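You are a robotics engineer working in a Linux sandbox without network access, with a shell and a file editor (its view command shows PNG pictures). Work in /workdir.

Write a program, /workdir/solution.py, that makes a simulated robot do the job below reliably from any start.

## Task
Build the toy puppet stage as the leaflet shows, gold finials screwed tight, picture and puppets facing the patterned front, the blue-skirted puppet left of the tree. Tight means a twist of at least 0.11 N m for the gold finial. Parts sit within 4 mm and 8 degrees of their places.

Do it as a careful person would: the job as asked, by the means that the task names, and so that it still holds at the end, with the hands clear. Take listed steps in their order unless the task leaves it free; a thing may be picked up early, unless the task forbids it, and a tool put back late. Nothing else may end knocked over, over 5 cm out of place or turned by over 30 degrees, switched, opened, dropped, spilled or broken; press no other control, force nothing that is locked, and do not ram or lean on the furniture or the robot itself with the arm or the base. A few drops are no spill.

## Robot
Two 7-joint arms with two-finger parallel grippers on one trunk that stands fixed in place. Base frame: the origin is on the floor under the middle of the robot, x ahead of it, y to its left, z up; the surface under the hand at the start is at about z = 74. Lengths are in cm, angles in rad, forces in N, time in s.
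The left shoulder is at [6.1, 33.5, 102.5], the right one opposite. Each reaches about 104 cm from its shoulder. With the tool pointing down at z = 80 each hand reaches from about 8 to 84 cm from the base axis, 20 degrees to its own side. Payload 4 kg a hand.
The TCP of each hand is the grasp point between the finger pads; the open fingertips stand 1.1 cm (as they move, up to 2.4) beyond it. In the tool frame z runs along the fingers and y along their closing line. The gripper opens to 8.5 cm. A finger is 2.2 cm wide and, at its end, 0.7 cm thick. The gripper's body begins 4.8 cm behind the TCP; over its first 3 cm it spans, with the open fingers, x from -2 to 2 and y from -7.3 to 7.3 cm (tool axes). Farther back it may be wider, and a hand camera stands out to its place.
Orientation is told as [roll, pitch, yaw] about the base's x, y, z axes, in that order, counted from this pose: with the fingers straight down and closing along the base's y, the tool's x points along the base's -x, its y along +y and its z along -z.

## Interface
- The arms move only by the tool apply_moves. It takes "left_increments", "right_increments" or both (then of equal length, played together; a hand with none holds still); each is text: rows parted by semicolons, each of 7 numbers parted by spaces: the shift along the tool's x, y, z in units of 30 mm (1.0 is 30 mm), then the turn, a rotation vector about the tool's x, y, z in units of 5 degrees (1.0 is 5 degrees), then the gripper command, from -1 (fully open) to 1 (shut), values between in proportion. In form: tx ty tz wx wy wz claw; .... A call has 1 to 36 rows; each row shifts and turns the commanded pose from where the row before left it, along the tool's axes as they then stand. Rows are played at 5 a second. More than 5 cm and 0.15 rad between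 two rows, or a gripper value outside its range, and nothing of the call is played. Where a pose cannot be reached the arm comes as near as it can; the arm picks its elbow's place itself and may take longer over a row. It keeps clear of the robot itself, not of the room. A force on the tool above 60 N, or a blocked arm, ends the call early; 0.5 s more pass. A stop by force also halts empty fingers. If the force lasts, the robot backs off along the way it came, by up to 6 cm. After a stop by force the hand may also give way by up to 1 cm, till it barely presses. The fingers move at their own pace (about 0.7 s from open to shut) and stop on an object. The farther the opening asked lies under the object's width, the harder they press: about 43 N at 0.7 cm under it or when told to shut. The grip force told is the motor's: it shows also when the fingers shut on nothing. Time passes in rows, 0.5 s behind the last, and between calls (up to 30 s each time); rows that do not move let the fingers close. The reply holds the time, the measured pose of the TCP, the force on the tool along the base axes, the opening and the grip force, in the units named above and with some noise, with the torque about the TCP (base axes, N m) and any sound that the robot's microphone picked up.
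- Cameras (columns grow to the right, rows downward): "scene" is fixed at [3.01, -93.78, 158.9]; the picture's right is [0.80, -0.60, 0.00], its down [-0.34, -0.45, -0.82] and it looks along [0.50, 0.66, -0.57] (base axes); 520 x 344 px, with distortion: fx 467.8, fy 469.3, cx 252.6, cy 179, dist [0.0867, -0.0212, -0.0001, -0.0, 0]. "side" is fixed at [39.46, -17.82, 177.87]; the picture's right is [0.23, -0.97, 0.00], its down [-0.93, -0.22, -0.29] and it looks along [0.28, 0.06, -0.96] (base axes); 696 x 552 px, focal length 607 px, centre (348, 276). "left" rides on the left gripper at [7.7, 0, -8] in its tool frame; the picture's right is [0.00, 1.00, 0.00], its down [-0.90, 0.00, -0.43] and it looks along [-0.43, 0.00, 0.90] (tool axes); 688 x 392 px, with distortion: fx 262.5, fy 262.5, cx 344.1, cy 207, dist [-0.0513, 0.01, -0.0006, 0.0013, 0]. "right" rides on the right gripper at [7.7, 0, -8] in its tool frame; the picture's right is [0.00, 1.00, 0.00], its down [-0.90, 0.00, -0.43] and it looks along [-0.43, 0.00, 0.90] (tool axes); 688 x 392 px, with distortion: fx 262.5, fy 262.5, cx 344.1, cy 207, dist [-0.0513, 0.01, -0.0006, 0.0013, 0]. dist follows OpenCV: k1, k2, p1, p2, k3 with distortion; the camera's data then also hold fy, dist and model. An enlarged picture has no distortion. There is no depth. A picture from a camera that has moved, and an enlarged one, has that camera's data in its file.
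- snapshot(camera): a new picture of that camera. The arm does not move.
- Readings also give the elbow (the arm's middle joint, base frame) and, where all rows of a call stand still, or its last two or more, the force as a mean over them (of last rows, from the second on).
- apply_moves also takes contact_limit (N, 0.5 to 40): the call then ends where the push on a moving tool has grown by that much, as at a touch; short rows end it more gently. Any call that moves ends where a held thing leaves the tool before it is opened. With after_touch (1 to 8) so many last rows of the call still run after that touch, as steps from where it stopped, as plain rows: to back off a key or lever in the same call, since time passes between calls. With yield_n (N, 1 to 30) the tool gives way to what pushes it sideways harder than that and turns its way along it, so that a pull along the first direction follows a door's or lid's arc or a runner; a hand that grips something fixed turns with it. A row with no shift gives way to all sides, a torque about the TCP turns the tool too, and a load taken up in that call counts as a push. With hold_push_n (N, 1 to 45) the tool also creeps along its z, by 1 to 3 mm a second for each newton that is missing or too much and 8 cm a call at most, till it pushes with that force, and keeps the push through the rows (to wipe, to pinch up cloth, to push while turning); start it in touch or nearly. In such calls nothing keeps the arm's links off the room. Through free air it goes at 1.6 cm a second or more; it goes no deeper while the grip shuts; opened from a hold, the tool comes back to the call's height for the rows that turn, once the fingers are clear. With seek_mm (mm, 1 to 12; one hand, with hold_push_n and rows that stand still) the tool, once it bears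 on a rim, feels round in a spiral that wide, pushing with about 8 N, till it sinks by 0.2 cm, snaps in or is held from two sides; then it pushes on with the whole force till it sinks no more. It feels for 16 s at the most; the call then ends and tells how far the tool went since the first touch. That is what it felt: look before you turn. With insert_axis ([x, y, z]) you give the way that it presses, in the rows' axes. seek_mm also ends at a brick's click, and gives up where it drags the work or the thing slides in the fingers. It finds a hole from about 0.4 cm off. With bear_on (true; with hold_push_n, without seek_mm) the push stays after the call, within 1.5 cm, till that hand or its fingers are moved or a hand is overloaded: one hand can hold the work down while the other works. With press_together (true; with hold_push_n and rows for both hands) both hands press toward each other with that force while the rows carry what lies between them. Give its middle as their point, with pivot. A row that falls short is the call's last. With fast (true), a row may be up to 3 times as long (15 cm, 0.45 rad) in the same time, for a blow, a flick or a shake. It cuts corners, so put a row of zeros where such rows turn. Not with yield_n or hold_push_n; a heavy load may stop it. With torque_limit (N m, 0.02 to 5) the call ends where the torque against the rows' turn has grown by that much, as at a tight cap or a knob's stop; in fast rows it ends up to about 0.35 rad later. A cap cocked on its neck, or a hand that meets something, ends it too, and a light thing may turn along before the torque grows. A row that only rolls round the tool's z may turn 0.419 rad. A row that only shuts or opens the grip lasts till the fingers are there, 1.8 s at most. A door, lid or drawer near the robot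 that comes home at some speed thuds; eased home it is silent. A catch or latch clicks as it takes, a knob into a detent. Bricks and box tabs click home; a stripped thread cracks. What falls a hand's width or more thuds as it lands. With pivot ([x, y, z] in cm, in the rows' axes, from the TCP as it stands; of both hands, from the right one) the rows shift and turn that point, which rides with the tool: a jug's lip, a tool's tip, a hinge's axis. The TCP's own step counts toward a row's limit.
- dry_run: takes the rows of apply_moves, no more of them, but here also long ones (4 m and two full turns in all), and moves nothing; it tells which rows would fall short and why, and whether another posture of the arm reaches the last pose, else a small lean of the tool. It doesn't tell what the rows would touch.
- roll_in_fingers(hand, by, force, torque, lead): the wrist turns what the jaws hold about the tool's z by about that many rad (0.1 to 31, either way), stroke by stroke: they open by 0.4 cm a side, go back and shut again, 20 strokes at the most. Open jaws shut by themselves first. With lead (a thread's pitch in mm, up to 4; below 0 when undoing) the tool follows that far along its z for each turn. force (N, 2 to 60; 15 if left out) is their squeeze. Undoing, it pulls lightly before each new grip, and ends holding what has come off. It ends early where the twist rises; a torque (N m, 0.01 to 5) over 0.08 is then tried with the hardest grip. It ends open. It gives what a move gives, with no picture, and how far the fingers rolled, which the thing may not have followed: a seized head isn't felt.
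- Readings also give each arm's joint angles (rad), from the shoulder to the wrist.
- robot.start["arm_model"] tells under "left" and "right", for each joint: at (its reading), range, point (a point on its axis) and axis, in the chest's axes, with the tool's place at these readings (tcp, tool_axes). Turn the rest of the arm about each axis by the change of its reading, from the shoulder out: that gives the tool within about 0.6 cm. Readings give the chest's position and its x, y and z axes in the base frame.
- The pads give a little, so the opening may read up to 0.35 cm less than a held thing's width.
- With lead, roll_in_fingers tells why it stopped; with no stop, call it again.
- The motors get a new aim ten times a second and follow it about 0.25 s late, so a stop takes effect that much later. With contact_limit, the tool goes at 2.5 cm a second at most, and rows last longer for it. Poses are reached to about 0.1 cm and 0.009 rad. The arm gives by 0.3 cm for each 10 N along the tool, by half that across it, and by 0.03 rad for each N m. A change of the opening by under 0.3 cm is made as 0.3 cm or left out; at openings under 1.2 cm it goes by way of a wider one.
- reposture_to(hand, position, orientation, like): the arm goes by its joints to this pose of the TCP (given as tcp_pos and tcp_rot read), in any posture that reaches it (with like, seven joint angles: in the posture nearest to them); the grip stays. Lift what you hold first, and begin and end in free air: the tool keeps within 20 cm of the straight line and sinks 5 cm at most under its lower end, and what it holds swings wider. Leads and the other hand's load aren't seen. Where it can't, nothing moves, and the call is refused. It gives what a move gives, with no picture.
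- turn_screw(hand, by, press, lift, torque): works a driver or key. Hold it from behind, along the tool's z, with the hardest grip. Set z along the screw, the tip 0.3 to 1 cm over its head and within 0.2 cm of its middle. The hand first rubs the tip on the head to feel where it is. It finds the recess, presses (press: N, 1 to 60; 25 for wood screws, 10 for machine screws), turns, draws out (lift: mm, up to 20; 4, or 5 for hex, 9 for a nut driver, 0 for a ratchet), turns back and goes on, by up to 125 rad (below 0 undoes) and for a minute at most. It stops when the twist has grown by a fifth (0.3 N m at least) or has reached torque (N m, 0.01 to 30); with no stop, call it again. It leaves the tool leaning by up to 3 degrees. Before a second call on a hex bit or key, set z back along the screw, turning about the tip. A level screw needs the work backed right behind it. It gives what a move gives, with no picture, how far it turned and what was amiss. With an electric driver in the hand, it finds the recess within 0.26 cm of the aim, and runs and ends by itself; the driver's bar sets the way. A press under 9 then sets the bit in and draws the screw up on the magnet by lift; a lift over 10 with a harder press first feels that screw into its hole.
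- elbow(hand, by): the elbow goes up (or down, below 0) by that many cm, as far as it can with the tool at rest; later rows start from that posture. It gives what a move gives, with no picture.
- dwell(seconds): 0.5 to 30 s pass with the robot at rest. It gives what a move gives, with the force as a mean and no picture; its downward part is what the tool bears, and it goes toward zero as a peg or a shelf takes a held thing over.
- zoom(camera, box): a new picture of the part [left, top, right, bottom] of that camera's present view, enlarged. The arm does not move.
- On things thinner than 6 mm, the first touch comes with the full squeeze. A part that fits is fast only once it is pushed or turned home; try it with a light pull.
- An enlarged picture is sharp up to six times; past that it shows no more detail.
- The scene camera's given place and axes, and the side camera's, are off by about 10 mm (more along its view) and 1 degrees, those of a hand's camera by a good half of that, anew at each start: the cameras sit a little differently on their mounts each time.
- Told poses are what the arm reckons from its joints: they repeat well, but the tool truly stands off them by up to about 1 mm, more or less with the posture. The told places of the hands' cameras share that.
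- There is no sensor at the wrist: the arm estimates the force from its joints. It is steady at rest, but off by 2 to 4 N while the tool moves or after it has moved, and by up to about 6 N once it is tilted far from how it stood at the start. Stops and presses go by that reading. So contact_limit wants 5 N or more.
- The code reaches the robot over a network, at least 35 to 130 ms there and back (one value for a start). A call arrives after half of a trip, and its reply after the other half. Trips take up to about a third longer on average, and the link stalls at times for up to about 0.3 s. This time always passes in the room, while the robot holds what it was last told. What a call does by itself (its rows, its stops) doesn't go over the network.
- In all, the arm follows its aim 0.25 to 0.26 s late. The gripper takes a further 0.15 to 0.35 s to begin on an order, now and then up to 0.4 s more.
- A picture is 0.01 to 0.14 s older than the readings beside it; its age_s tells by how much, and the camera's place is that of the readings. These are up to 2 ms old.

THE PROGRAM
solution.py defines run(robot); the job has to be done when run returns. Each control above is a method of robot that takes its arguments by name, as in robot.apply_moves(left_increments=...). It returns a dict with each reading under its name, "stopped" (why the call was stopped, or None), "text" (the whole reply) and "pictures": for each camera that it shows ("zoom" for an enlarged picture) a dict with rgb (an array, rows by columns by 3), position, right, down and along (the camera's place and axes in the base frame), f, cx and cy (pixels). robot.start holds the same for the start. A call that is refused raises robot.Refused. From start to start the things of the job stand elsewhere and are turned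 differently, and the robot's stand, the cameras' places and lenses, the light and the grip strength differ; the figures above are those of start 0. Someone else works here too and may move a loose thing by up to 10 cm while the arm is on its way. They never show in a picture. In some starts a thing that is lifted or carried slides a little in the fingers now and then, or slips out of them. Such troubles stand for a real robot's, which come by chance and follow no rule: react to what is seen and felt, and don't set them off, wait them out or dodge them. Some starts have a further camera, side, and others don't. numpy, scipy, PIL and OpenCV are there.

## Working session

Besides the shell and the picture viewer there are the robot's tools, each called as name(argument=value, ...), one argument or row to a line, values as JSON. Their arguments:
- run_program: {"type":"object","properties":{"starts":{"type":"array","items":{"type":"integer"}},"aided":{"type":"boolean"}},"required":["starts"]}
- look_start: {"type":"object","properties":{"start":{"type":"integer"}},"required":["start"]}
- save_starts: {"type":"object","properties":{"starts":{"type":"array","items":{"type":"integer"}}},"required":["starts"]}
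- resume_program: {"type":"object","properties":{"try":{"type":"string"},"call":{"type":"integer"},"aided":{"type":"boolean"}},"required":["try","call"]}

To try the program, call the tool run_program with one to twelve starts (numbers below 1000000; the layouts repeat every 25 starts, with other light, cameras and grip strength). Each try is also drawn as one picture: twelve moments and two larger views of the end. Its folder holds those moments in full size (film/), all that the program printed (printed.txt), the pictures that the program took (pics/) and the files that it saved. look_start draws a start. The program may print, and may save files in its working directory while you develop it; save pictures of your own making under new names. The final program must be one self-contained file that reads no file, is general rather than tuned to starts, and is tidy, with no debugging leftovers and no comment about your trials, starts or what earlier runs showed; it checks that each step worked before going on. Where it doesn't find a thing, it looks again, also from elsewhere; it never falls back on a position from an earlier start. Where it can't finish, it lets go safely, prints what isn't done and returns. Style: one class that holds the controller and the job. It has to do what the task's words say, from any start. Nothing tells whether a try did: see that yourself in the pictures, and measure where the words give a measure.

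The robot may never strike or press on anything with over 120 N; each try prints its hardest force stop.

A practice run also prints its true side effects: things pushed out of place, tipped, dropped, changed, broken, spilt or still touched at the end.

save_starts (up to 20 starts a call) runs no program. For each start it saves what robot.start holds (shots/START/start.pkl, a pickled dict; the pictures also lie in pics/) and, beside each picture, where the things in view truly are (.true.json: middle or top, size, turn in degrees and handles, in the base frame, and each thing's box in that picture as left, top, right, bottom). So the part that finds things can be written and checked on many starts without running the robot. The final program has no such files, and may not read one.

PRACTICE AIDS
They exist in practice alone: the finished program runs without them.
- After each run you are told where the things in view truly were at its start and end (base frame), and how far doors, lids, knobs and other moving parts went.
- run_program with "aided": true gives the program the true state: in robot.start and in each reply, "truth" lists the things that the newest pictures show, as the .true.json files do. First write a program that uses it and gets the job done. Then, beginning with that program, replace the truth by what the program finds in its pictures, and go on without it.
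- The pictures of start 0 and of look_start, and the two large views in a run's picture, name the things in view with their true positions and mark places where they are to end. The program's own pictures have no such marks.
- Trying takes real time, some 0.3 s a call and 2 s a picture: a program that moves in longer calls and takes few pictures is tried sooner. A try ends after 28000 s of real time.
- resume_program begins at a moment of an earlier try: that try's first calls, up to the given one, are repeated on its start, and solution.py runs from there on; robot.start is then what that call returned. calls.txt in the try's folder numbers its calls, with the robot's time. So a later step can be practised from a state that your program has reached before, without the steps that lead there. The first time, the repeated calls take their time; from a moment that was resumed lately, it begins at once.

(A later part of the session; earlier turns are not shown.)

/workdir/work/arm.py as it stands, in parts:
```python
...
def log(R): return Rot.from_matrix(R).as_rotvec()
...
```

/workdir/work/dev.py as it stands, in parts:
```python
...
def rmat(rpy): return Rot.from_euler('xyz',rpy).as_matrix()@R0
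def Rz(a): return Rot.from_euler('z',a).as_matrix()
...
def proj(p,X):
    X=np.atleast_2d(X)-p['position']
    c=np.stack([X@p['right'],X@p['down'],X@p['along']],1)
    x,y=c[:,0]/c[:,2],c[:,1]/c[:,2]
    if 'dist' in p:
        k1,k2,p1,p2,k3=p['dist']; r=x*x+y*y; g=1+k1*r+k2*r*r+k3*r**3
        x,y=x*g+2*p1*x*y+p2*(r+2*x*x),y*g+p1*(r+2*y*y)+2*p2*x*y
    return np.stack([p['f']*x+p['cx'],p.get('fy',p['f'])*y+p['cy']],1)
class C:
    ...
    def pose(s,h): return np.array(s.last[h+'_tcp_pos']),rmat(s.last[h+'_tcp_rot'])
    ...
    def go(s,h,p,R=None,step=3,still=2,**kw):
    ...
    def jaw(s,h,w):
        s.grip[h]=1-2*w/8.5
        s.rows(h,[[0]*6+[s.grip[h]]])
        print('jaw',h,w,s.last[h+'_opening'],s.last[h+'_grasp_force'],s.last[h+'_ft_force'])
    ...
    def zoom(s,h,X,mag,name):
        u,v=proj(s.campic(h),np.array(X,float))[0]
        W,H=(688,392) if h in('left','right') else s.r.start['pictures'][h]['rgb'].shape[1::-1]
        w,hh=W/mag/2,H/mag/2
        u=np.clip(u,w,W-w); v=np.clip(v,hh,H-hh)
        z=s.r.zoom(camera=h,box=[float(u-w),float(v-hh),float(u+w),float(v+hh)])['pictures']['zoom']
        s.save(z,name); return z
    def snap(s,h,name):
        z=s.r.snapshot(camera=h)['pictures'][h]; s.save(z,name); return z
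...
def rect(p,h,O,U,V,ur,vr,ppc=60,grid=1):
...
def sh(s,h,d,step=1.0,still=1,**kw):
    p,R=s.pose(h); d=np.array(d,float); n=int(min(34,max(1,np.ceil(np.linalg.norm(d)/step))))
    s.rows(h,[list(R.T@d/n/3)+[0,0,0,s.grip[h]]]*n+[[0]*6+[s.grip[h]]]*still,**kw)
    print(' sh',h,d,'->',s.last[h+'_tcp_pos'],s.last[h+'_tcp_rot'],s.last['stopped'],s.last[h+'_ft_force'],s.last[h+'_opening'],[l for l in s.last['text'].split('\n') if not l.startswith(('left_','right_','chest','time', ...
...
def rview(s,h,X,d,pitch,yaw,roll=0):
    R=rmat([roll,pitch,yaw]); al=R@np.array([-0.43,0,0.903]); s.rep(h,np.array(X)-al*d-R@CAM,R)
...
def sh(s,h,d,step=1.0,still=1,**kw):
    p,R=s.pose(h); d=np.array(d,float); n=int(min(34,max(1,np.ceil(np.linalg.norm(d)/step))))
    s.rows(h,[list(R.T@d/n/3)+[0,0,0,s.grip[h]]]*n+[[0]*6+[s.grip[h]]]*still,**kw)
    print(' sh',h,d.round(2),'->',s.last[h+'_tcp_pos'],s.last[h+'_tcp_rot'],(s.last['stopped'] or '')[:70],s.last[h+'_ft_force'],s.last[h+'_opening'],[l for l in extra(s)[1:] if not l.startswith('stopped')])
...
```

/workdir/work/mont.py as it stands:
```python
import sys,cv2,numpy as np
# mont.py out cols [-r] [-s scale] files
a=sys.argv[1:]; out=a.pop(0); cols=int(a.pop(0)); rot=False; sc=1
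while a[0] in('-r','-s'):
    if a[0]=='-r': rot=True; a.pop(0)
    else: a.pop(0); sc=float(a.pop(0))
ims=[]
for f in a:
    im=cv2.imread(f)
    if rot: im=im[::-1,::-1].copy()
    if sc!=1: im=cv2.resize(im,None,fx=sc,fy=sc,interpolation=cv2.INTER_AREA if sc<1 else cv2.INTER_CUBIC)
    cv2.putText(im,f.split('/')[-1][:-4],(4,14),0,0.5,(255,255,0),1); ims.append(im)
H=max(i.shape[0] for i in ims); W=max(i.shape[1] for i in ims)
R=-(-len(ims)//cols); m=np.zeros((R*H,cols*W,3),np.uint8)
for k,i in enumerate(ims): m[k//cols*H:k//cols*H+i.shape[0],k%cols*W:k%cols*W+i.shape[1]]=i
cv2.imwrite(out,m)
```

run_program(
  starts=[1,3,7,12],
  aided=true,
)

```text
start 1: the program ran to its end; ended at 4 s after 10 calls; force stops 0; side effects: none; picture: runs/016_start1/film.png
truly, at the start (base frame, cm): stage floor middle [67.5, -11.0, 75.2], turned -99.0 degrees; grooved stage post middle [83.2, 17.2, 84.2], turned -119.0 degrees; black trestle middle [74.4, 22.1, 77.4], turned -119.0 degrees; grooved stage post middle [78.3, 8.5, 84.2], turned 61.0 degrees; black trestle middle [69.6, 13.4, 77.4], turned -119.0 degrees; painted backdrop middle [68.0, -43.5, 81.8], turned -92.0 degrees; carved gable middle [56.1, -4.7, 76.7], turned -106.0 degrees; green banana trunk middle [47.4, -32.0, 75.4], turned -102.0 degrees; blue-skirted little puppet middle [57.0, -51.1, 79.7], turned -92.0 degrees; leaf-shaped tree middle [57.7, -34.1, 80.0], turned -92.0 degrees; red-faced little puppet middle [57.3, -42.6, 79.7], turned -92.0 degrees; gold finial middle [67.6, 27.5, 75.5], turned -78.0 degrees; gold finial middle [56.5, 21.8, 75.5], turned -81.0 degrees; figure holder middle [62.0, -43.3, 75.1], turned -92.0 degrees; post holder middle [75.9, 15.5,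 75.1], turned -119.0 degrees
truly, at the end (base frame, cm): stage floor middle [67.5, -11.0, 75.2], turned -99.0 degrees; grooved stage post middle [83.2, 17.2, 84.2], turned -119.0 degrees; black trestle middle [74.4, 22.1, 77.4], turned -119.0 degrees; grooved stage post middle [78.3, 8.5, 84.2], turned 61.0 degrees; black trestle middle [69.6, 13.4, 77.4], turned -119.0 degrees; painted backdrop middle [68.0, -43.5, 81.8], turned -92.0 degrees; carved gable middle [56.1, -4.7, 76.7], turned -106.0 degrees; green banana trunk middle [47.4, -32.0, 75.4], turned -102.0 degrees; blue-skirted little puppet middle [57.0, -51.1, 79.7], turned -92.0 degrees; leaf-shaped tree middle [57.7, -34.1, 80.0], turned -92.0 degrees; red-faced little puppet middle [57.3, -42.6, 79.7], turned -92.0 degrees; gold finial middle [67.6, 27.5, 75.5], turned -78.0 degrees; gold finial middle [56.5, 21.8, 75.5], turned -81.0 degrees; figure holder middle [62.0, -43.3, 75.1], turned -92.0 degrees
wall 2086 2096 3.2 2068

start 3: the program ran to its end; ended at 9 s after 10 calls; force stops 0; side effects: none; picture: runs/016_start3/film.png
truly, at the start (base frame, cm): stage floor middle [67.5, -11.0, 75.2], turned -99.0 degrees; grooved stage post middle [80.1, 28.9, 84.2], turned -74.0 degrees; black trestle middle [70.4, 26.1, 77.4], turned -74.0 degrees; grooved stage post middle [82.8, 19.3, 84.2], turned 106.0 degrees; black trestle middle [73.2, 16.5, 77.4], turned -74.0 degrees; painted backdrop middle [73.3, -47.1, 81.8], turned -89.0 degrees; carved gable middle [59.6, 0.3, 76.7], turned -117.0 degrees; green banana trunk middle [48.4, -30.2, 75.4], turned -100.0 degrees; blue-skirted little puppet middle [62.8, -55.2, 79.7], turned -89.0 degrees; leaf-shaped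 tree middle [62.5, -38.2, 80.0], turned -89.0 degrees; red-faced little puppet middle [62.6, -46.7, 79.7], turned -89.0 degrees; gold finial middle [57.1, 13.1, 75.5], turned -127.0 degrees; gold finial middle [55.3, 25.4, 75.5], turned -66.0 degrees; figure holder middle [67.4, -47.1, 75.1], turned -89.0 degrees
truly, at the end (base frame, cm): stage floor middle [67.5, -11.0, 75.2], turned -99.0 degrees; grooved stage post middle [80.1, 28.9, 84.2], turned -74.0 degrees; black trestle middle [70.4, 26.1, 77.4], turned -74.0 degrees; grooved stage post middle [82.8, 19.3, 84.2], turned 106.0 degrees; black trestle middle [73.2, 16.5, 77.4], turned -74.0 degrees; painted backdrop middle [73.3, -47.1, 81.8], turned -89.0 degrees; carved gable middle [59.6, 0.3, 76.7], turned -117.0 degrees; green banana trunk middle [48.4, -30.2, 75.4], turned -100.0 degrees; blue-skirted little puppet middle [62.8, -55.2, 79.7], turned -89.0 degrees; leaf-shaped tree middle [62.5, -38.2, 80.0], turned -89.0 degrees; red-faced little puppet middle [62.6, -46.7, 79.7], turned -89.0 degrees; gold finial middle [57.1, 13.1, 75.5], turned -127.0 degrees; gold finial middle [55.3, 25.4, 75.5], turned -66.0 degrees
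wall 2086 2100 8.0 2064

start 7: the program ran to its end; ended at 5 s after 10 calls; force stops 0; side effects: none; picture: runs/016_start7/film.png
truly, at the start (base frame, cm): stage floor middle [67.5, -11.0, 75.2], turned -99.0 degrees; grooved stage post middle [80.2, 21.0, 84.2], turned -93.0 degrees; black trestle middle [70.2, 21.4, 77.4], turned -93.0 degrees; grooved stage post middle [79.7, 11.0, 84.2], turned 87.0 degrees; black trestle middle [69.7, 11.4, 77.4], turned -93.0 degrees; painted backdrop middle [71.6, -44.4, 81.8], turned -77.0 degrees; carved gable middle [55.4, -4.9, 76.7], turned -102.0 degrees; green banana trunk middle [47.6, -29.6, 75.4], turned -104.0 degrees; blue-skirted little puppet middle [63.0, -54.6, 79.7], turned -77.0 degrees; leaf-shaped tree middle [59.1, -38.1, 80.0], turned -77.0 degrees; red-faced little puppet middle [61.0, -46.4, 79.7], turned -77.0 degrees; gold finial middle [63.4, 30.7, 75.5], turned -80.0 degrees; gold finial middle [59.3, 24.1, 75.5], turned -92.0 degrees; post holder middle [74.4, 16.2, 75.1], turned -93.0 degrees; figure holder middle [65.8, -45.8, 75.1], turned -77.0 degrees
truly, at the end (base frame, cm): stage floor middle [67.5, -11.0, 75.2], turned -99.0 degrees; grooved stage post middle [80.2, 21.0, 84.2], turned -93.0 degrees; black trestle middle [70.2, 21.4, 77.4], turned -93.0 degrees; grooved stage post middle [79.7, 11.0, 84.2], turned 87.0 degrees; black trestle middle [69.7, 11.4, 77.4], turned -93.0 degrees; painted backdrop middle [71.6, -44.4, 81.8], turned -77.0 degrees; carved gable middle [55.4, -4.9, 76.7], turned -102.0 degrees; green banana trunk middle [47.6, -29.6, 75.4], turned -104.0 degrees; blue-skirted little puppet middle [63.0, -54.6, 79.7], turned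 -77.0 degrees; leaf-shaped tree middle [59.1, -38.1, 80.0], turned -77.0 degrees; red-faced little puppet middle [61.0, -46.4, 79.7], turned -77.0 degrees; gold finial middle [63.4, 30.7, 75.5], turned -80.0 degrees; gold finial middle [59.3, 24.1, 75.5], turned -92.0 degrees; figure holder middle [65.8, -45.8, 75.1], turned -77.0 degrees
wall 2085 2095 3.3 2048

start 12: the program ran to its end; ended at 4 s after 10 calls; force stops 0; side effects: none; picture: runs/016_start12/film.png
truly, at the start (base frame, cm): stage floor middle [67.5, -11.0, 75.2], turned -99.0 degrees; grooved stage post middle [84.7, 24.5, 84.2], turned -86.0 degrees; black trestle middle [74.7, 23.8, 77.4], turned -86.0 degrees; grooved stage post middle [85.4, 14.5, 84.2], turned 94.0 degrees; black trestle middle [75.5, 13.8, 77.4], turned -86.0 degrees; painted backdrop middle [76.4, -47.5, 81.8], turned -93.0 degrees; carved gable middle [58.1, 2.7, 76.7], turned -122.0 degrees; green banana trunk middle [48.2, -36.2, 75.4], turned -117.0 degrees; blue-skirted little puppet middle [65.4, -54.9, 79.7], turned -93.0 degrees; leaf-shaped tree middle [66.2, -37.9, 80.0], turned -93.0 degrees; red-faced little puppet middle [65.7, -46.4, 79.7], turned -93.0 degrees; gold finial middle [62.2, 33.2, 75.5], turned -62.0 degrees; gold finial middle [59.9, 17.1, 75.5], turned -119.0 degrees
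truly, at the end (base frame, cm): stage floor middle [67.5, -11.0, 75.2], turned -99.0 degrees; grooved stage post middle [84.7, 24.5, 84.2], turned -86.0 degrees; black trestle middle [74.7, 23.8, 77.4], turned -86.0 degrees; grooved stage post middle [85.4, 14.5, 84.2], turned 94.0 degrees; black trestle middle [75.5, 13.8, 77.4], turned -86.0 degrees; painted backdrop middle [76.4, -47.5, 81.8], turned -93.0 degrees; carved gable middle [58.1, 2.7, 76.7], turned -122.0 degrees; green banana trunk middle [48.2, -36.2, 75.4], turned -117.0 degrees; blue-skirted little puppet middle [65.4, -54.9, 79.7], turned -93.0 degrees; leaf-shaped tree middle [66.2, -37.9, 80.0], turned -93.0 degrees; red-faced little puppet middle [65.7, -46.4, 79.7], turned -93.0 degrees; gold finial middle [62.2, 33.2, 75.5], turned -62.0 degrees; gold finial middle [59.9, 17.1, 75.5], turned -119.0 degrees
wall 2087 2095 3.2 2072
```

```bash
cd /workdir; python work/mont.py work/m.png 2 -r runs/016_start{1,3,7,12}/s_{left,right}.png; python work/mont.py work/m2.png 6 -r -s 0.5 runs/016_start{1,3,7,12}/z_*.png
```

```text
(no output)
```

View /workdir/work/m.png

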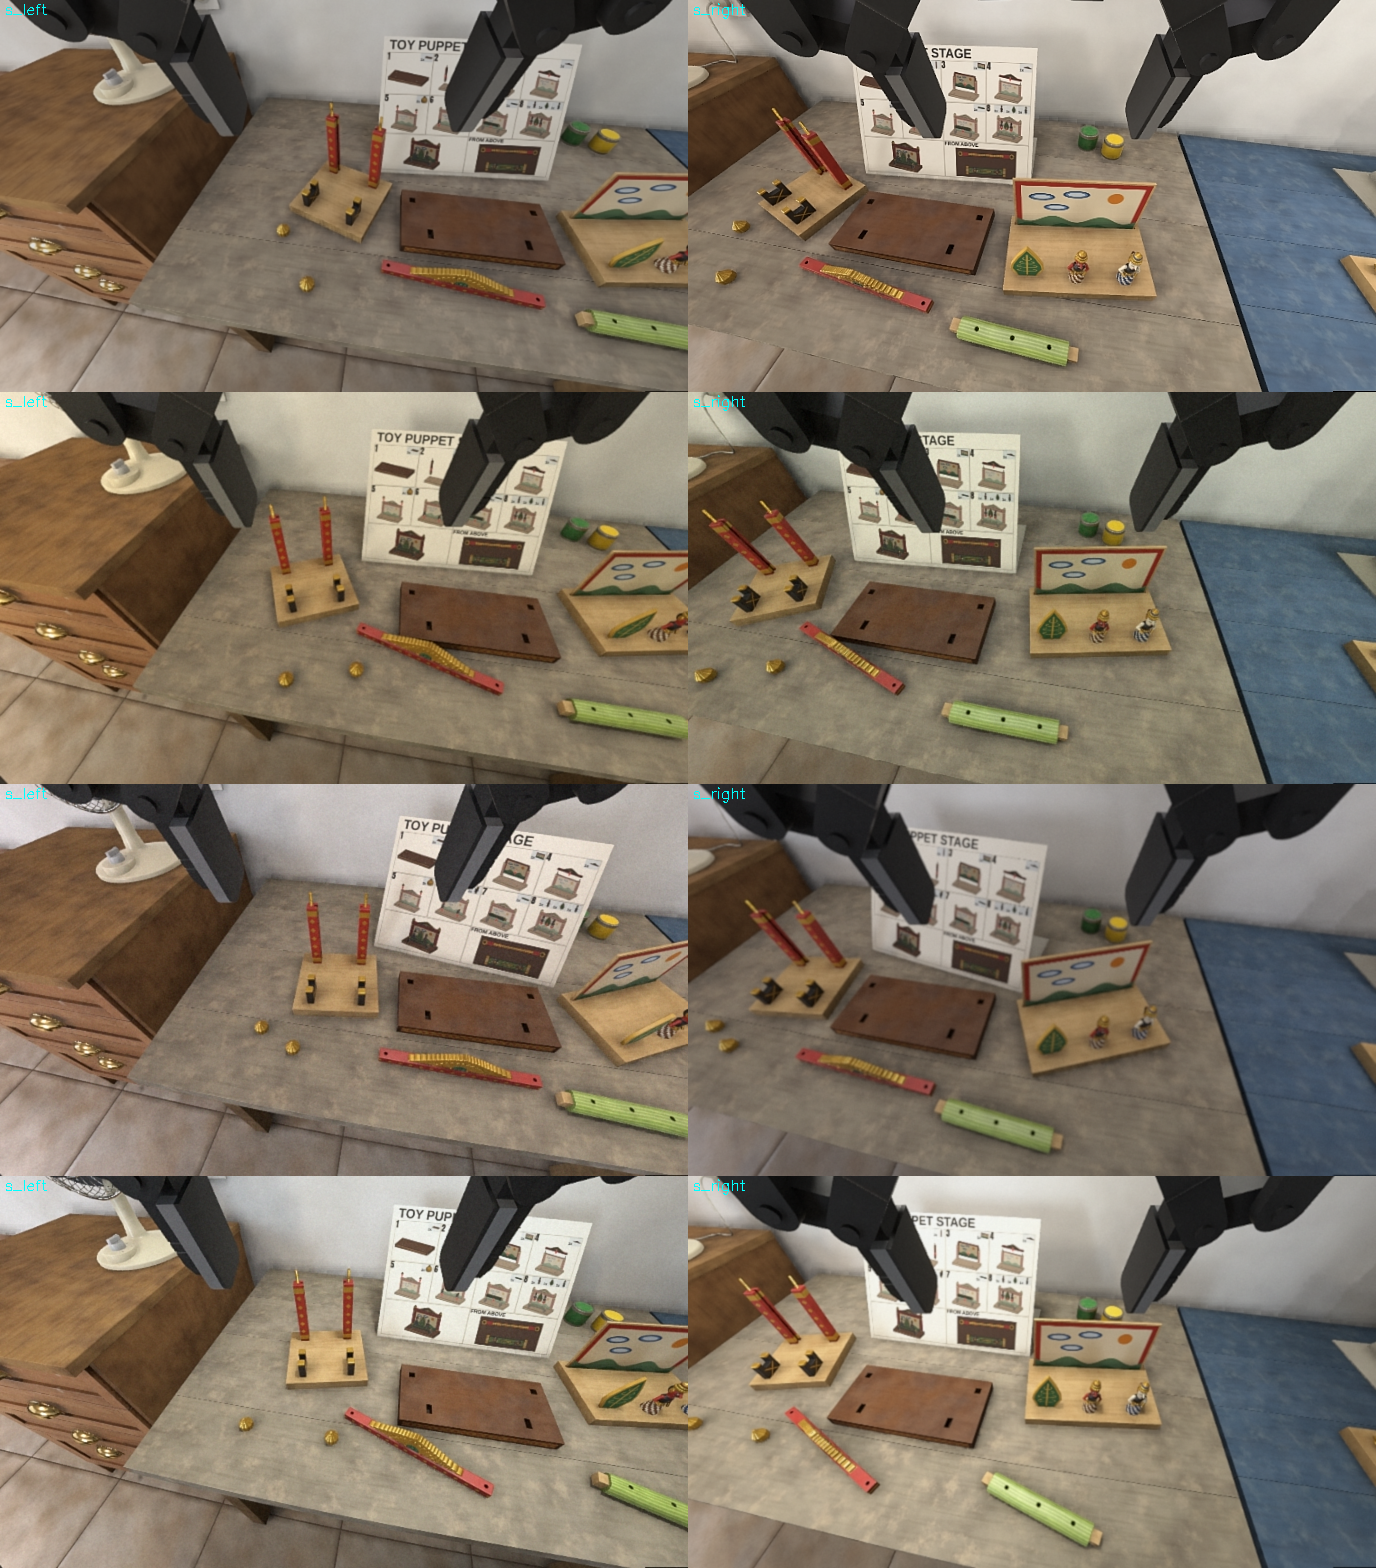

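View /workdir/work/m2.png

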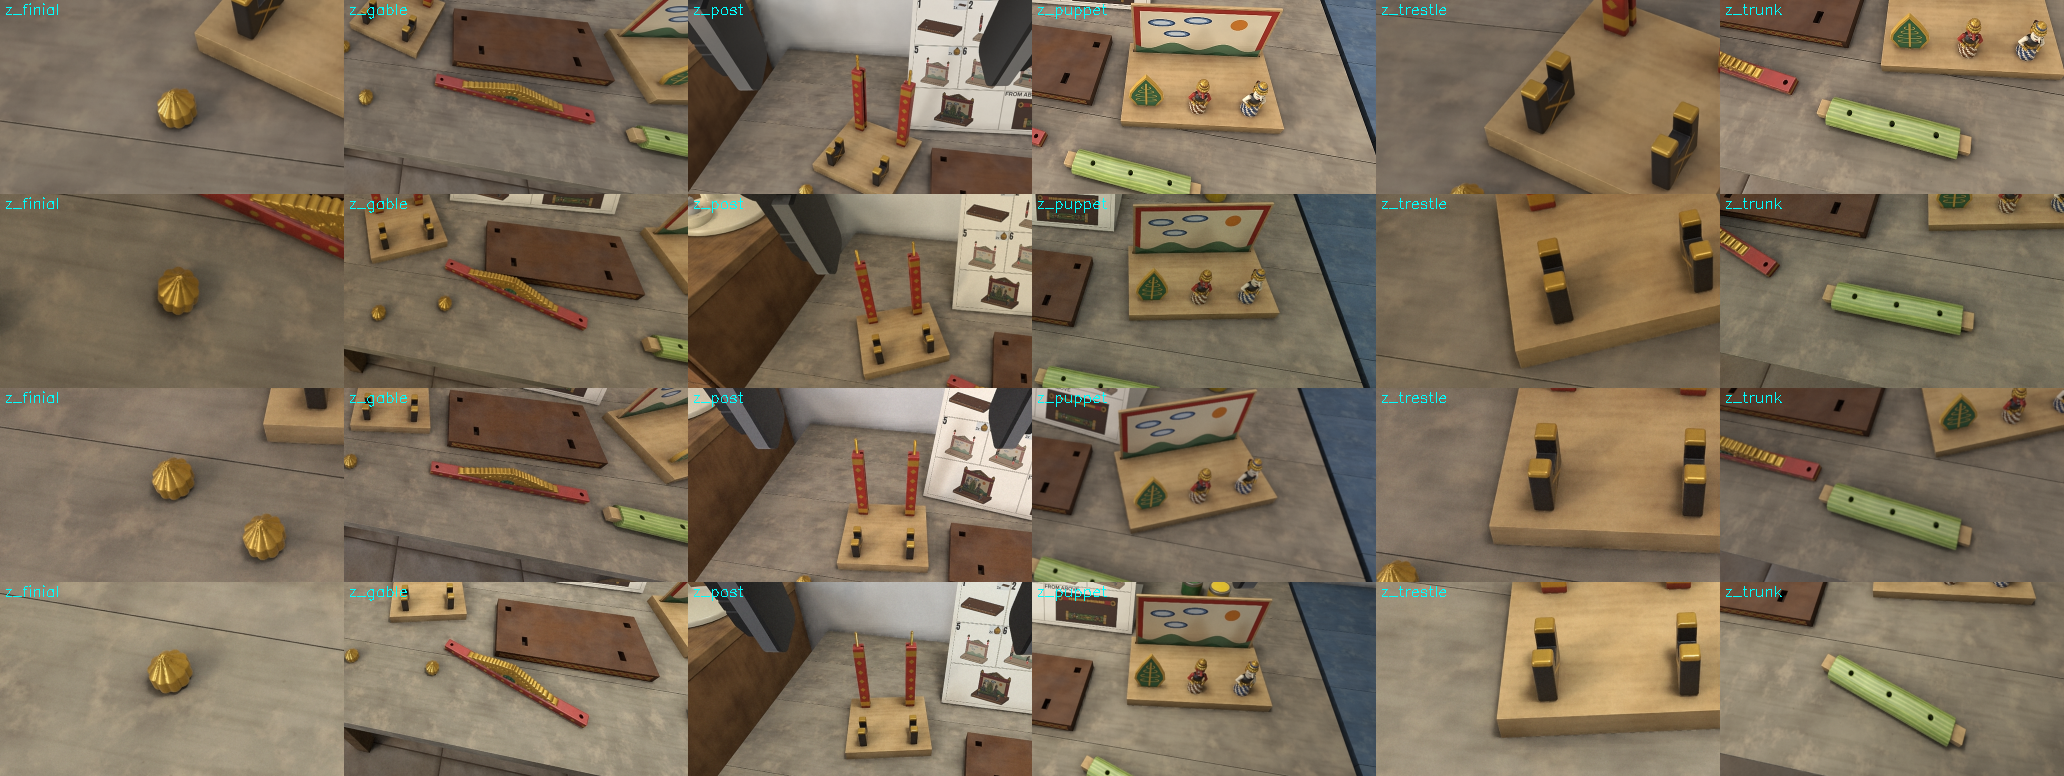

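```bash
cd /workdir; python work/mont.py work/m.png 3 -r runs/004_start0/{blue,red,tree,trunk,gable,gable2}.png runs/010_start0/{blue_a,red_b,tree_a,gable_top,trestle_a,post_top}.png
```

```text
(no output)
```

View /workdir/work/m.png

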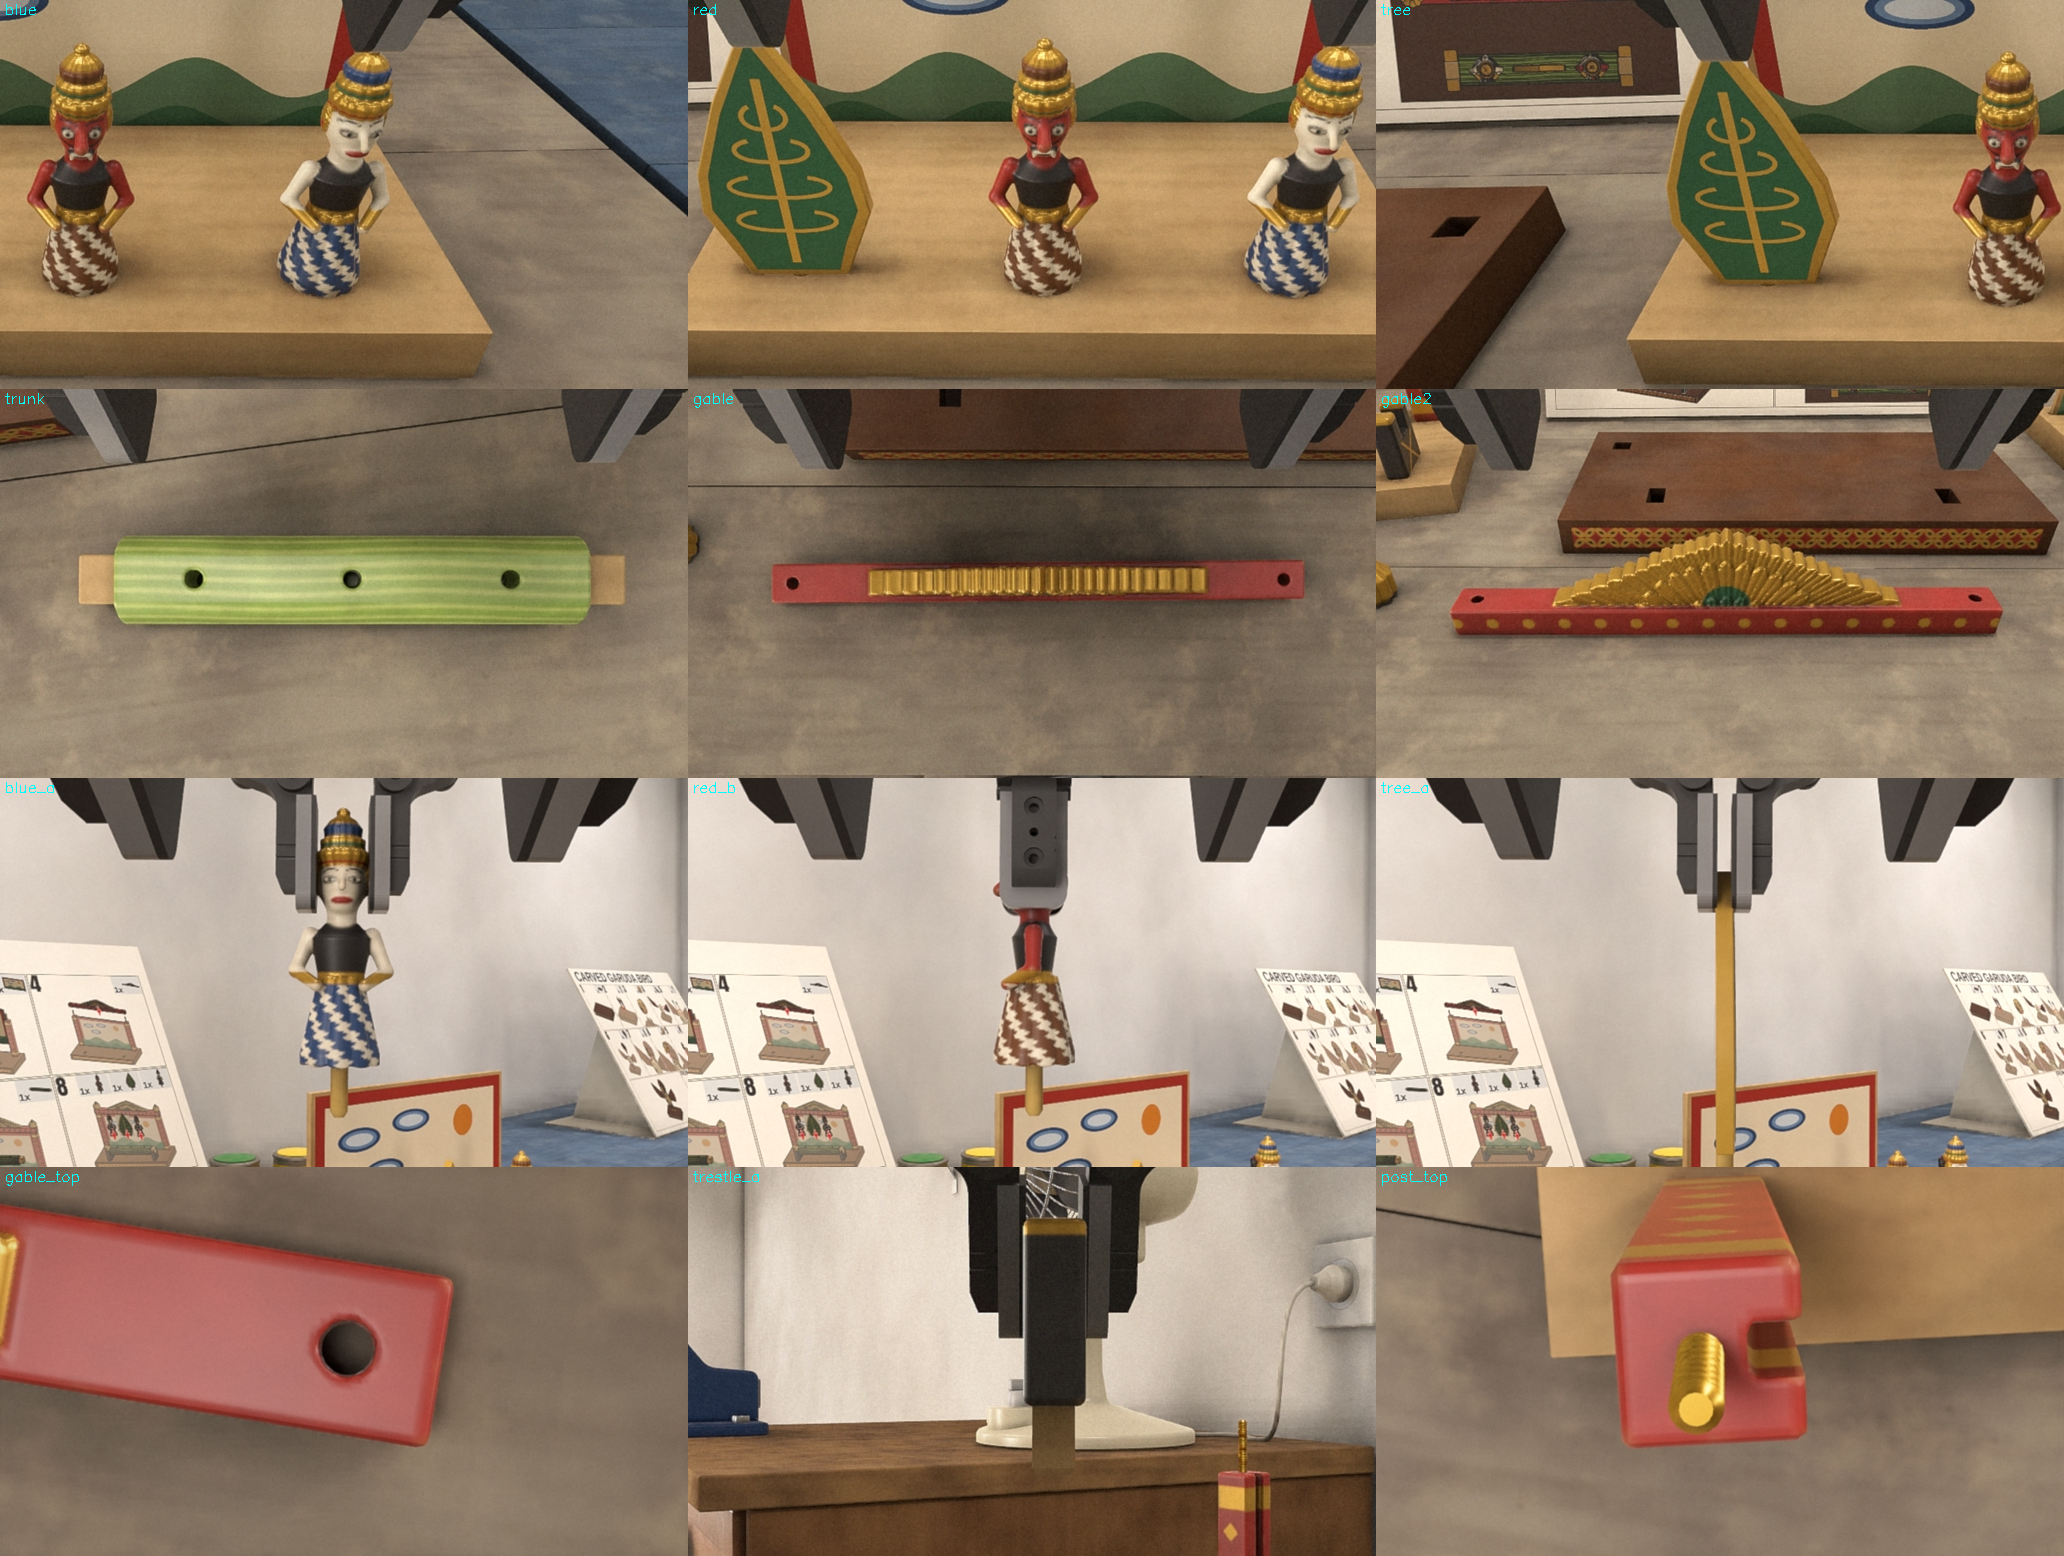

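```bash
cd /workdir; cat > solution.py <<'EOF'
import sys,os,time,json; sys.path.insert(0,'/workdir/work')
from dev import *
import io,contextlib
def run(robot):
    c=C(robot); H=np.array([56,-16,106.]); log=[]
    with contextlib.redirect_stdout(io.StringIO()):
        c.go('left',[40,25,110]); c.rview('left',H-[0,0,3],32,-1.125,-.9)
        for n,P,yaw,dz,m in(('trunk',[49.6,-32.6,76.6],-107,-1.2,2),('gable',[54.9,-4.1,78.5],-99,-1.8,1.6),('backdrop',[73.1,-47.1,88.7],-101,-7,1.4)):
            P=np.array(P); R=rmat([0,0,np.radians(yaw)]); c.jaw('right',5.5)
            top=np.array([min(P[0],66),P[1],max(92,P[2]+8)]) if n!='gable' else np.array([54.9,-4.1,88])
            if n=='gable': c.go('left',c.pose('left')[0]+[-5,10,0])
            c.go('right',top,R); c.go('right',P+[0,0,4],R); c.go('right',P,R,step=1.5); c.jaw('right',0); log.append((n,c.last['right_opening']))
            c.sh('right',[0,0,4],step=1); c.go('right',top+[0,0,6 if n=='backdrop' else 0]); c.go('right',H)
            if n=='gable': c.go('left',c.pose('left')[0]-[-5,10,0])
            for k,y in enumerate((-.9-np.pi/2,-.9-np.pi,-.9-1.5*np.pi)):
                c.go('right',H,rmat([0,0,y])); c.zoom('left',H+[0,0,dz],m if k!=1 else (3 if n!='backdrop' else 1.2),n+str(k))
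                if k==0: c.zoom('left',H+[0,0,dz*(2 if n=='backdrop' else 1)]+Rz(-.9)@[0,{'trunk':8,'gable':11.5,'backdrop':11}[n],0],5,n+'_end'); c.snap('right',n+'_own')
            c.go('right',H,rmat([0,0,-np.pi])); c.go('right',H,R); log.append(c.last['right_opening'])
            if n=='backdrop': break
            if n=='gable': c.go('left',c.pose('left')[0]+[-5,10,0])
            c.go('right',top); c.go('right',P+[0,0,2.5]); c.sh('right',[0,0,-2.6],step=.2,contact_limit=5); c.jaw('right',5.5); c.sh('right',[0,0,10],step=3)
            if n=='gable': c.go('left',c.pose('left')[0]-[-5,10,0])
    print(log)
EOF
```

```text
(no output)
```

run_program(
  starts=[0],
  aided=true,
)

```text
start 0: the program ran to its end; ended at 150 s after 70 calls; force stops 0; side effects: stage backdrop is still touched; picture: runs/017_start0/film.png
truly, at the start (base frame, cm): stage floor middle [67.5, -11.0, 75.2], turned -99.0 degrees; grooved stage post middle [82.1, 26.4, 84.2], turned -86.0 degrees; black trestle middle [72.1, 25.8, 77.4], turned -86.0 degrees; grooved stage post middle [82.7, 16.4, 84.2], turned 94.0 degrees; black trestle middle [72.7, 15.8, 77.4], turned -86.0 degrees; painted backdrop middle [73.1, -47.1, 81.8], turned -101.0 degrees; carved gable middle [54.9, -4.1, 76.7], turned -99.0 degrees; green banana trunk middle [49.6, -32.6, 75.4], turned -107.0 degrees; blue-skirted little puppet middle [61.1, -52.9, 79.7], turned -101.0 degrees; leaf-shaped tree middle [64.4, -36.2, 80.0], turned -101.0 degrees; red-faced little puppet middle [62.6, -44.5, 79.7], turned -101.0 degrees; gold finial middle [54.9, 29.1, 75.5], turned -133.0 degrees; gold finial middle [60.1, 14.7, 75.5], turned -102.0 degrees
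truly, at the end (base frame, cm): stage floor middle [67.5, -11.0, 75.2], turned -99.0 degrees; grooved stage post middle [82.1, 26.4, 84.2], turned -86.0 degrees; black trestle middle [72.1, 25.8, 77.4], turned -86.0 degrees; grooved stage post middle [82.7, 16.4, 84.2], turned 94.0 degrees; black trestle middle [72.7, 15.8, 77.4], turned -86.0 degrees; painted backdrop middle [56.0, -15.9, 99.1], turned -101.0 degrees; carved gable middle [54.9, -4.0, 76.7], turned -99.0 degrees; green banana trunk middle [49.6, -32.6, 75.4], turned -107.0 degrees; blue-skirted little puppet middle [61.1, -52.9, 79.7], turned -101.0 degrees; leaf-shaped tree middle [64.3, -36.2, 80.0], turned -101.0 degrees; red-faced little puppet middle [62.6, -44.5, 79.7], turned -101.0 degrees; gold finial middle [54.9, 29.1, 75.5], turned -133.0 degrees; gold finial middle [60.1, 14.7, 75.5], turned -102.0 degrees; stage leaflet middle [92.9, -14.6, 87.3], turned -98.0 degrees; figure holder middle [67.2, -45.9, 75.1], turned -101.0 degrees
[('trunk', 3.28), 3.28, ('gable', 1.39), 1.39, ('backdrop', 0.52), 0.49]
```

```bash
cd /workdir; python work/mont.py work/m.png 3 -r runs/017_start0/{trunk,gable,backdrop}{0,1,2}.png runs/017_start0/{trunk,gable,backdrop}_end.png runs/017_start0/{trunk,gable,backdrop}_own.png
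```

```text
(no output)
```

View /workdir/work/m.png

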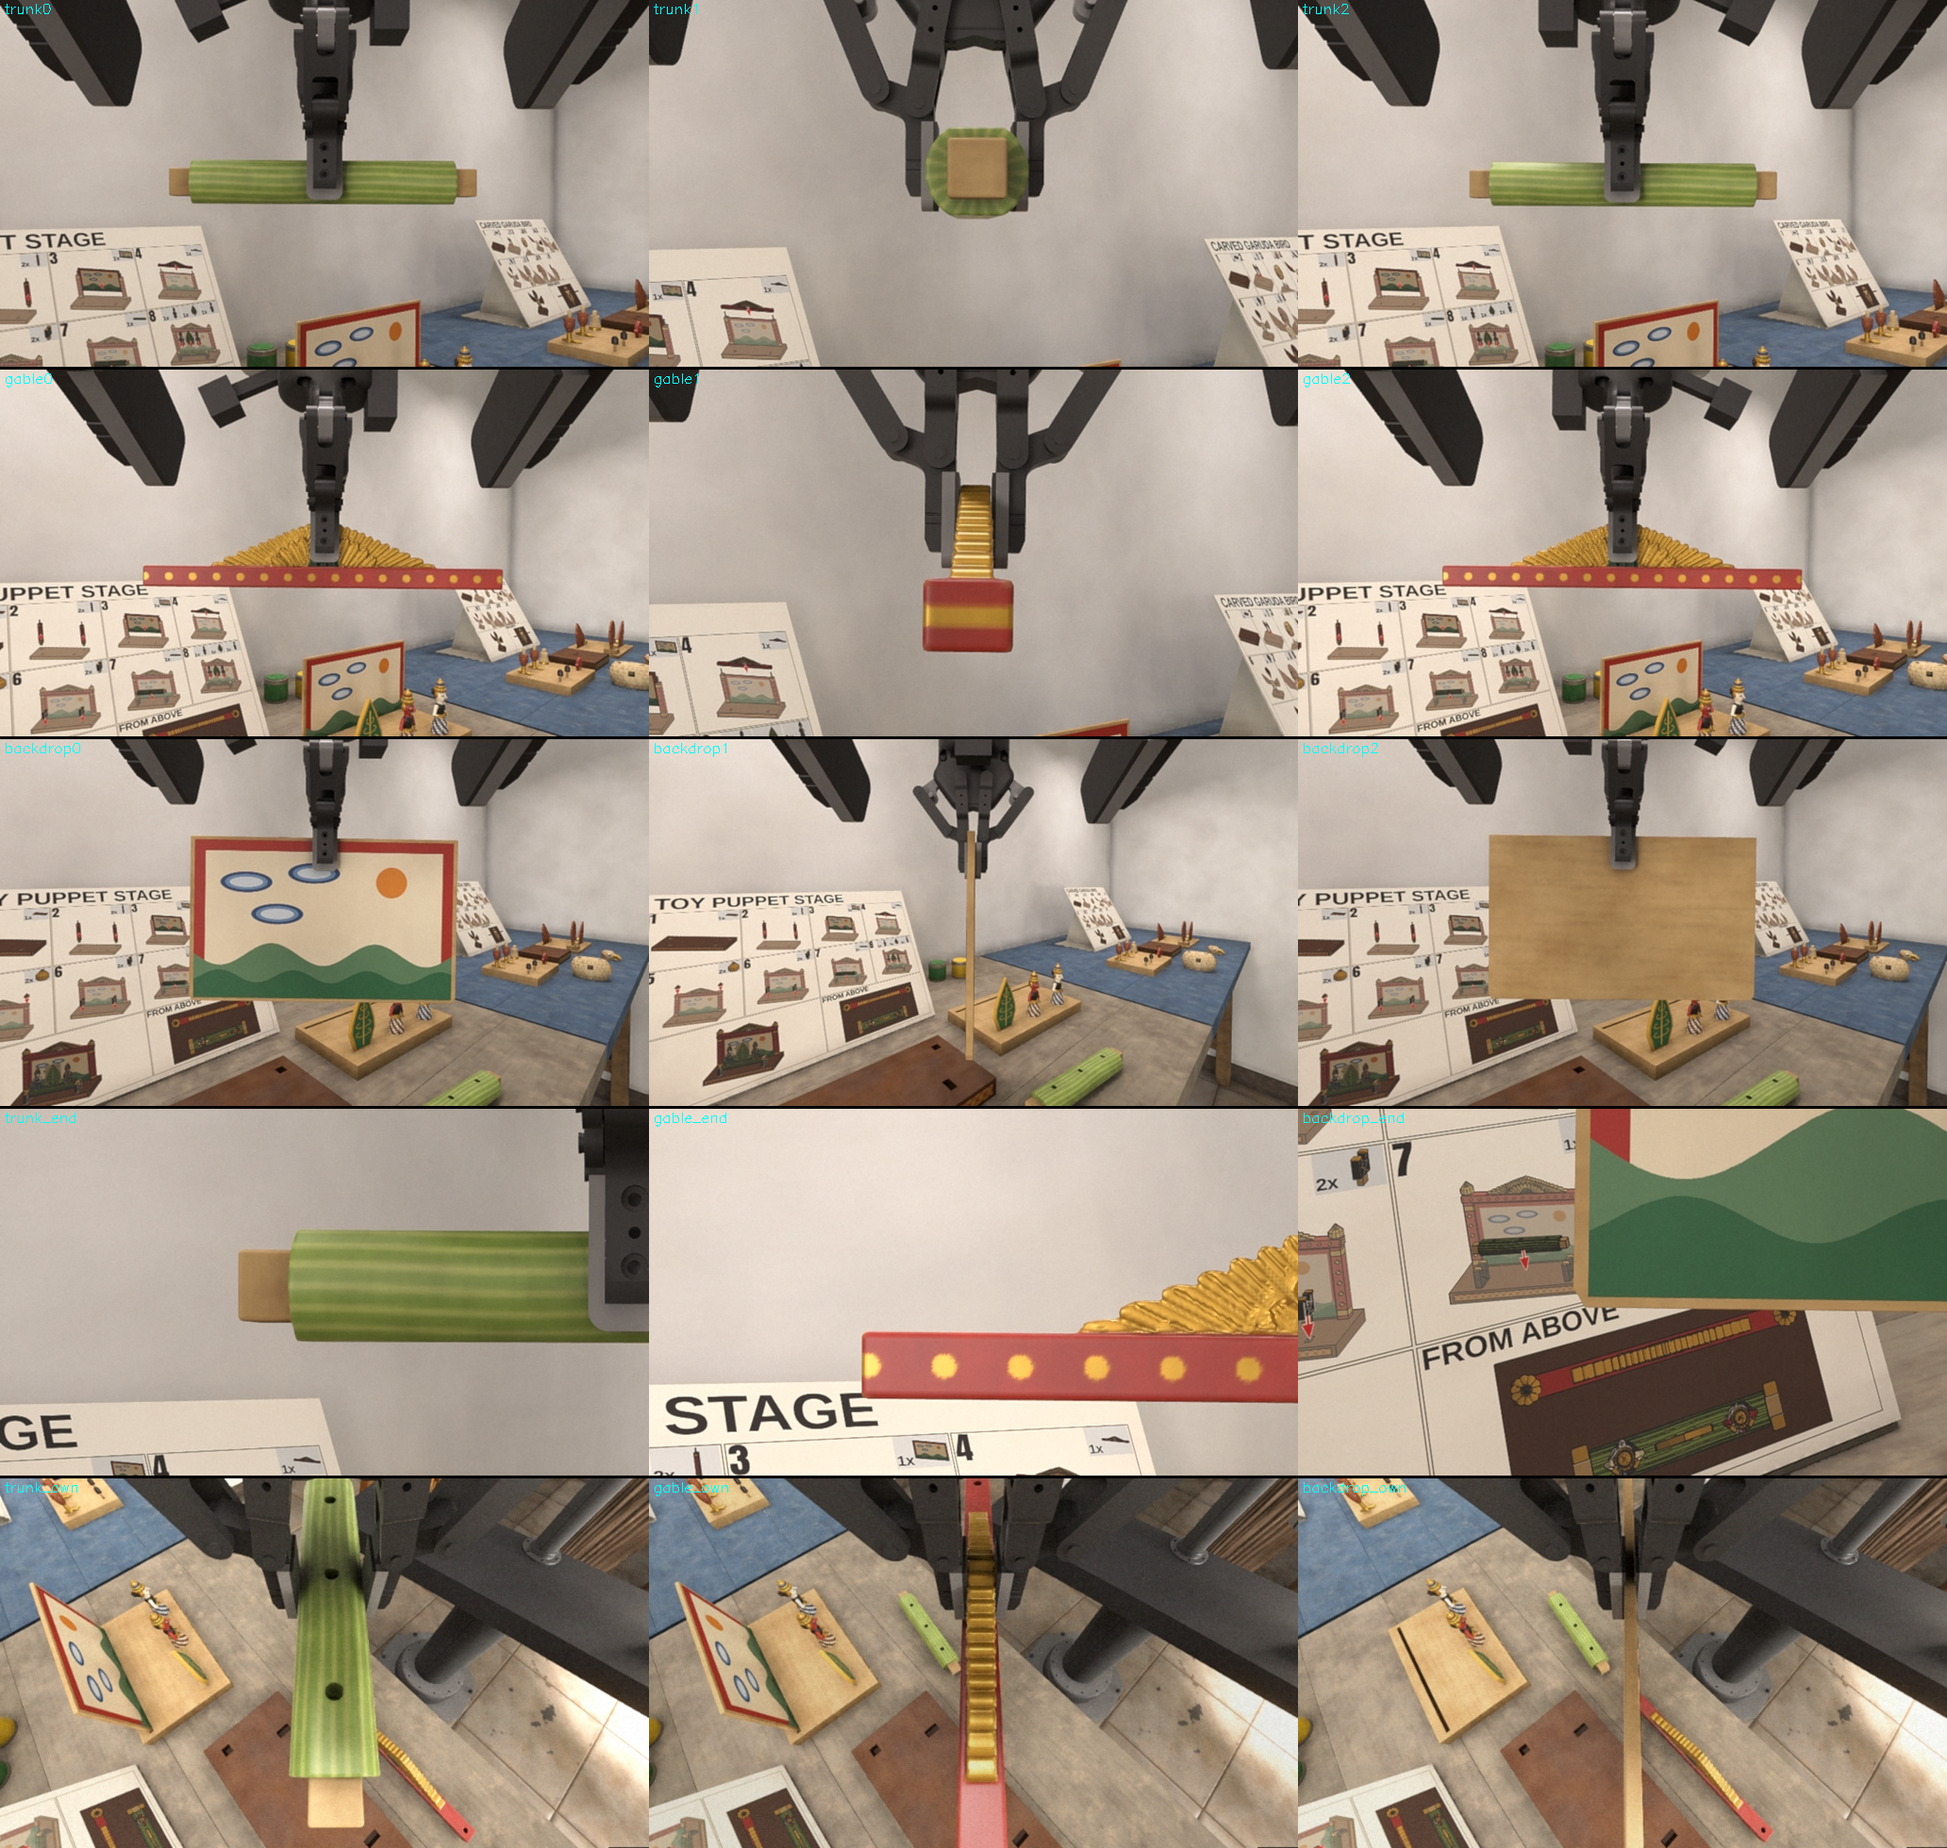

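```bash
cd /workdir/work; cat > t.py <<'EOF'
from dev import *
L=lambda f:pickle.load(open('/workdir/runs/'+f+'.pkl','rb'))
def tr_(f,h,obs,axis,off,ur,vr,ppc,grid=1):
    p=L(f); t,R=p['tcp'][h]; U=R[:,axis]; n=R[:,1-axis]
    if n@(p['position']-t)<0: n=-n
    if U@p['right']>0: U=-U
    im=rect(p,obs,t+n*off,U,-R[:,2],ur,vr,ppc,grid); cv2.putText(im,f.split('/')[1],(30,15),0,.5,(0,0,255),1); return im
ims=[tr_('017_start0/trunk_end','right','left',0,.9,(-10.5,-6),(-3.2,.8),110,.5),
tr_('017_start0/trunk1','right','left',1,8.7,(-2.2,2.2),(-3.2,.8),110,.5),
tr_('017_start0/trunk1','right','left',1,9.9,(-2.2,2.2),(-3.2,.8),110,.5),
tr_('017_start0/backdrop_end','right','left',0,.25,(-12.6,-8),(-15,-11),110,.5),
tr_('017_start0/backdrop0','right','left',0,.25,(-13,13),(-15.5,1.5),26,1),
tr_('017_start0/gable0','right','left',0,.7,(-14,1),(-5,2),62,1),
tr_('010_start0/trestle_b','left','right',0,.7,(-2.6,2.6),(-6,1),63,.5),
tr_('010_start0/blue_a','right','left',1,0,(-2.5,2.5),(-10,2),60,.5),
tr_('010_start0/blue_b','right','left',0,0,(-2.5,2.5),(-10,2),60,.5),
tr_('010_start0/red_a','right','left',1,0,(-2.5,2.5),(-10,2),60,.5),
tr_('010_start0/red_b','right','left',0,0,(-2.5,2.5),(-10,2),60,.5),
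tr_('010_start0/tree_b','right','left',0,.3,(-3.3,3.3),(-13,0),55,.5),
tr_('010_start0/finial_a','left','right',1,0,(-2,2),(-3,1),100,.5)]
def row(a):
    H=max(i.shape[0] for i in a); r=np.hstack([np.pad(i,((0,H-i.shape[0]),(0,4),(0,0))) for i in a]); return np.pad(r,((0,4),(0,2010-r.shape[1]),(0,0)))
cv2.imwrite('m.png',np.vstack([row(ims[:4]),row(ims[4:7]),row(ims[7:])]))
EOF
python t.py
```

```text
(no output)
```

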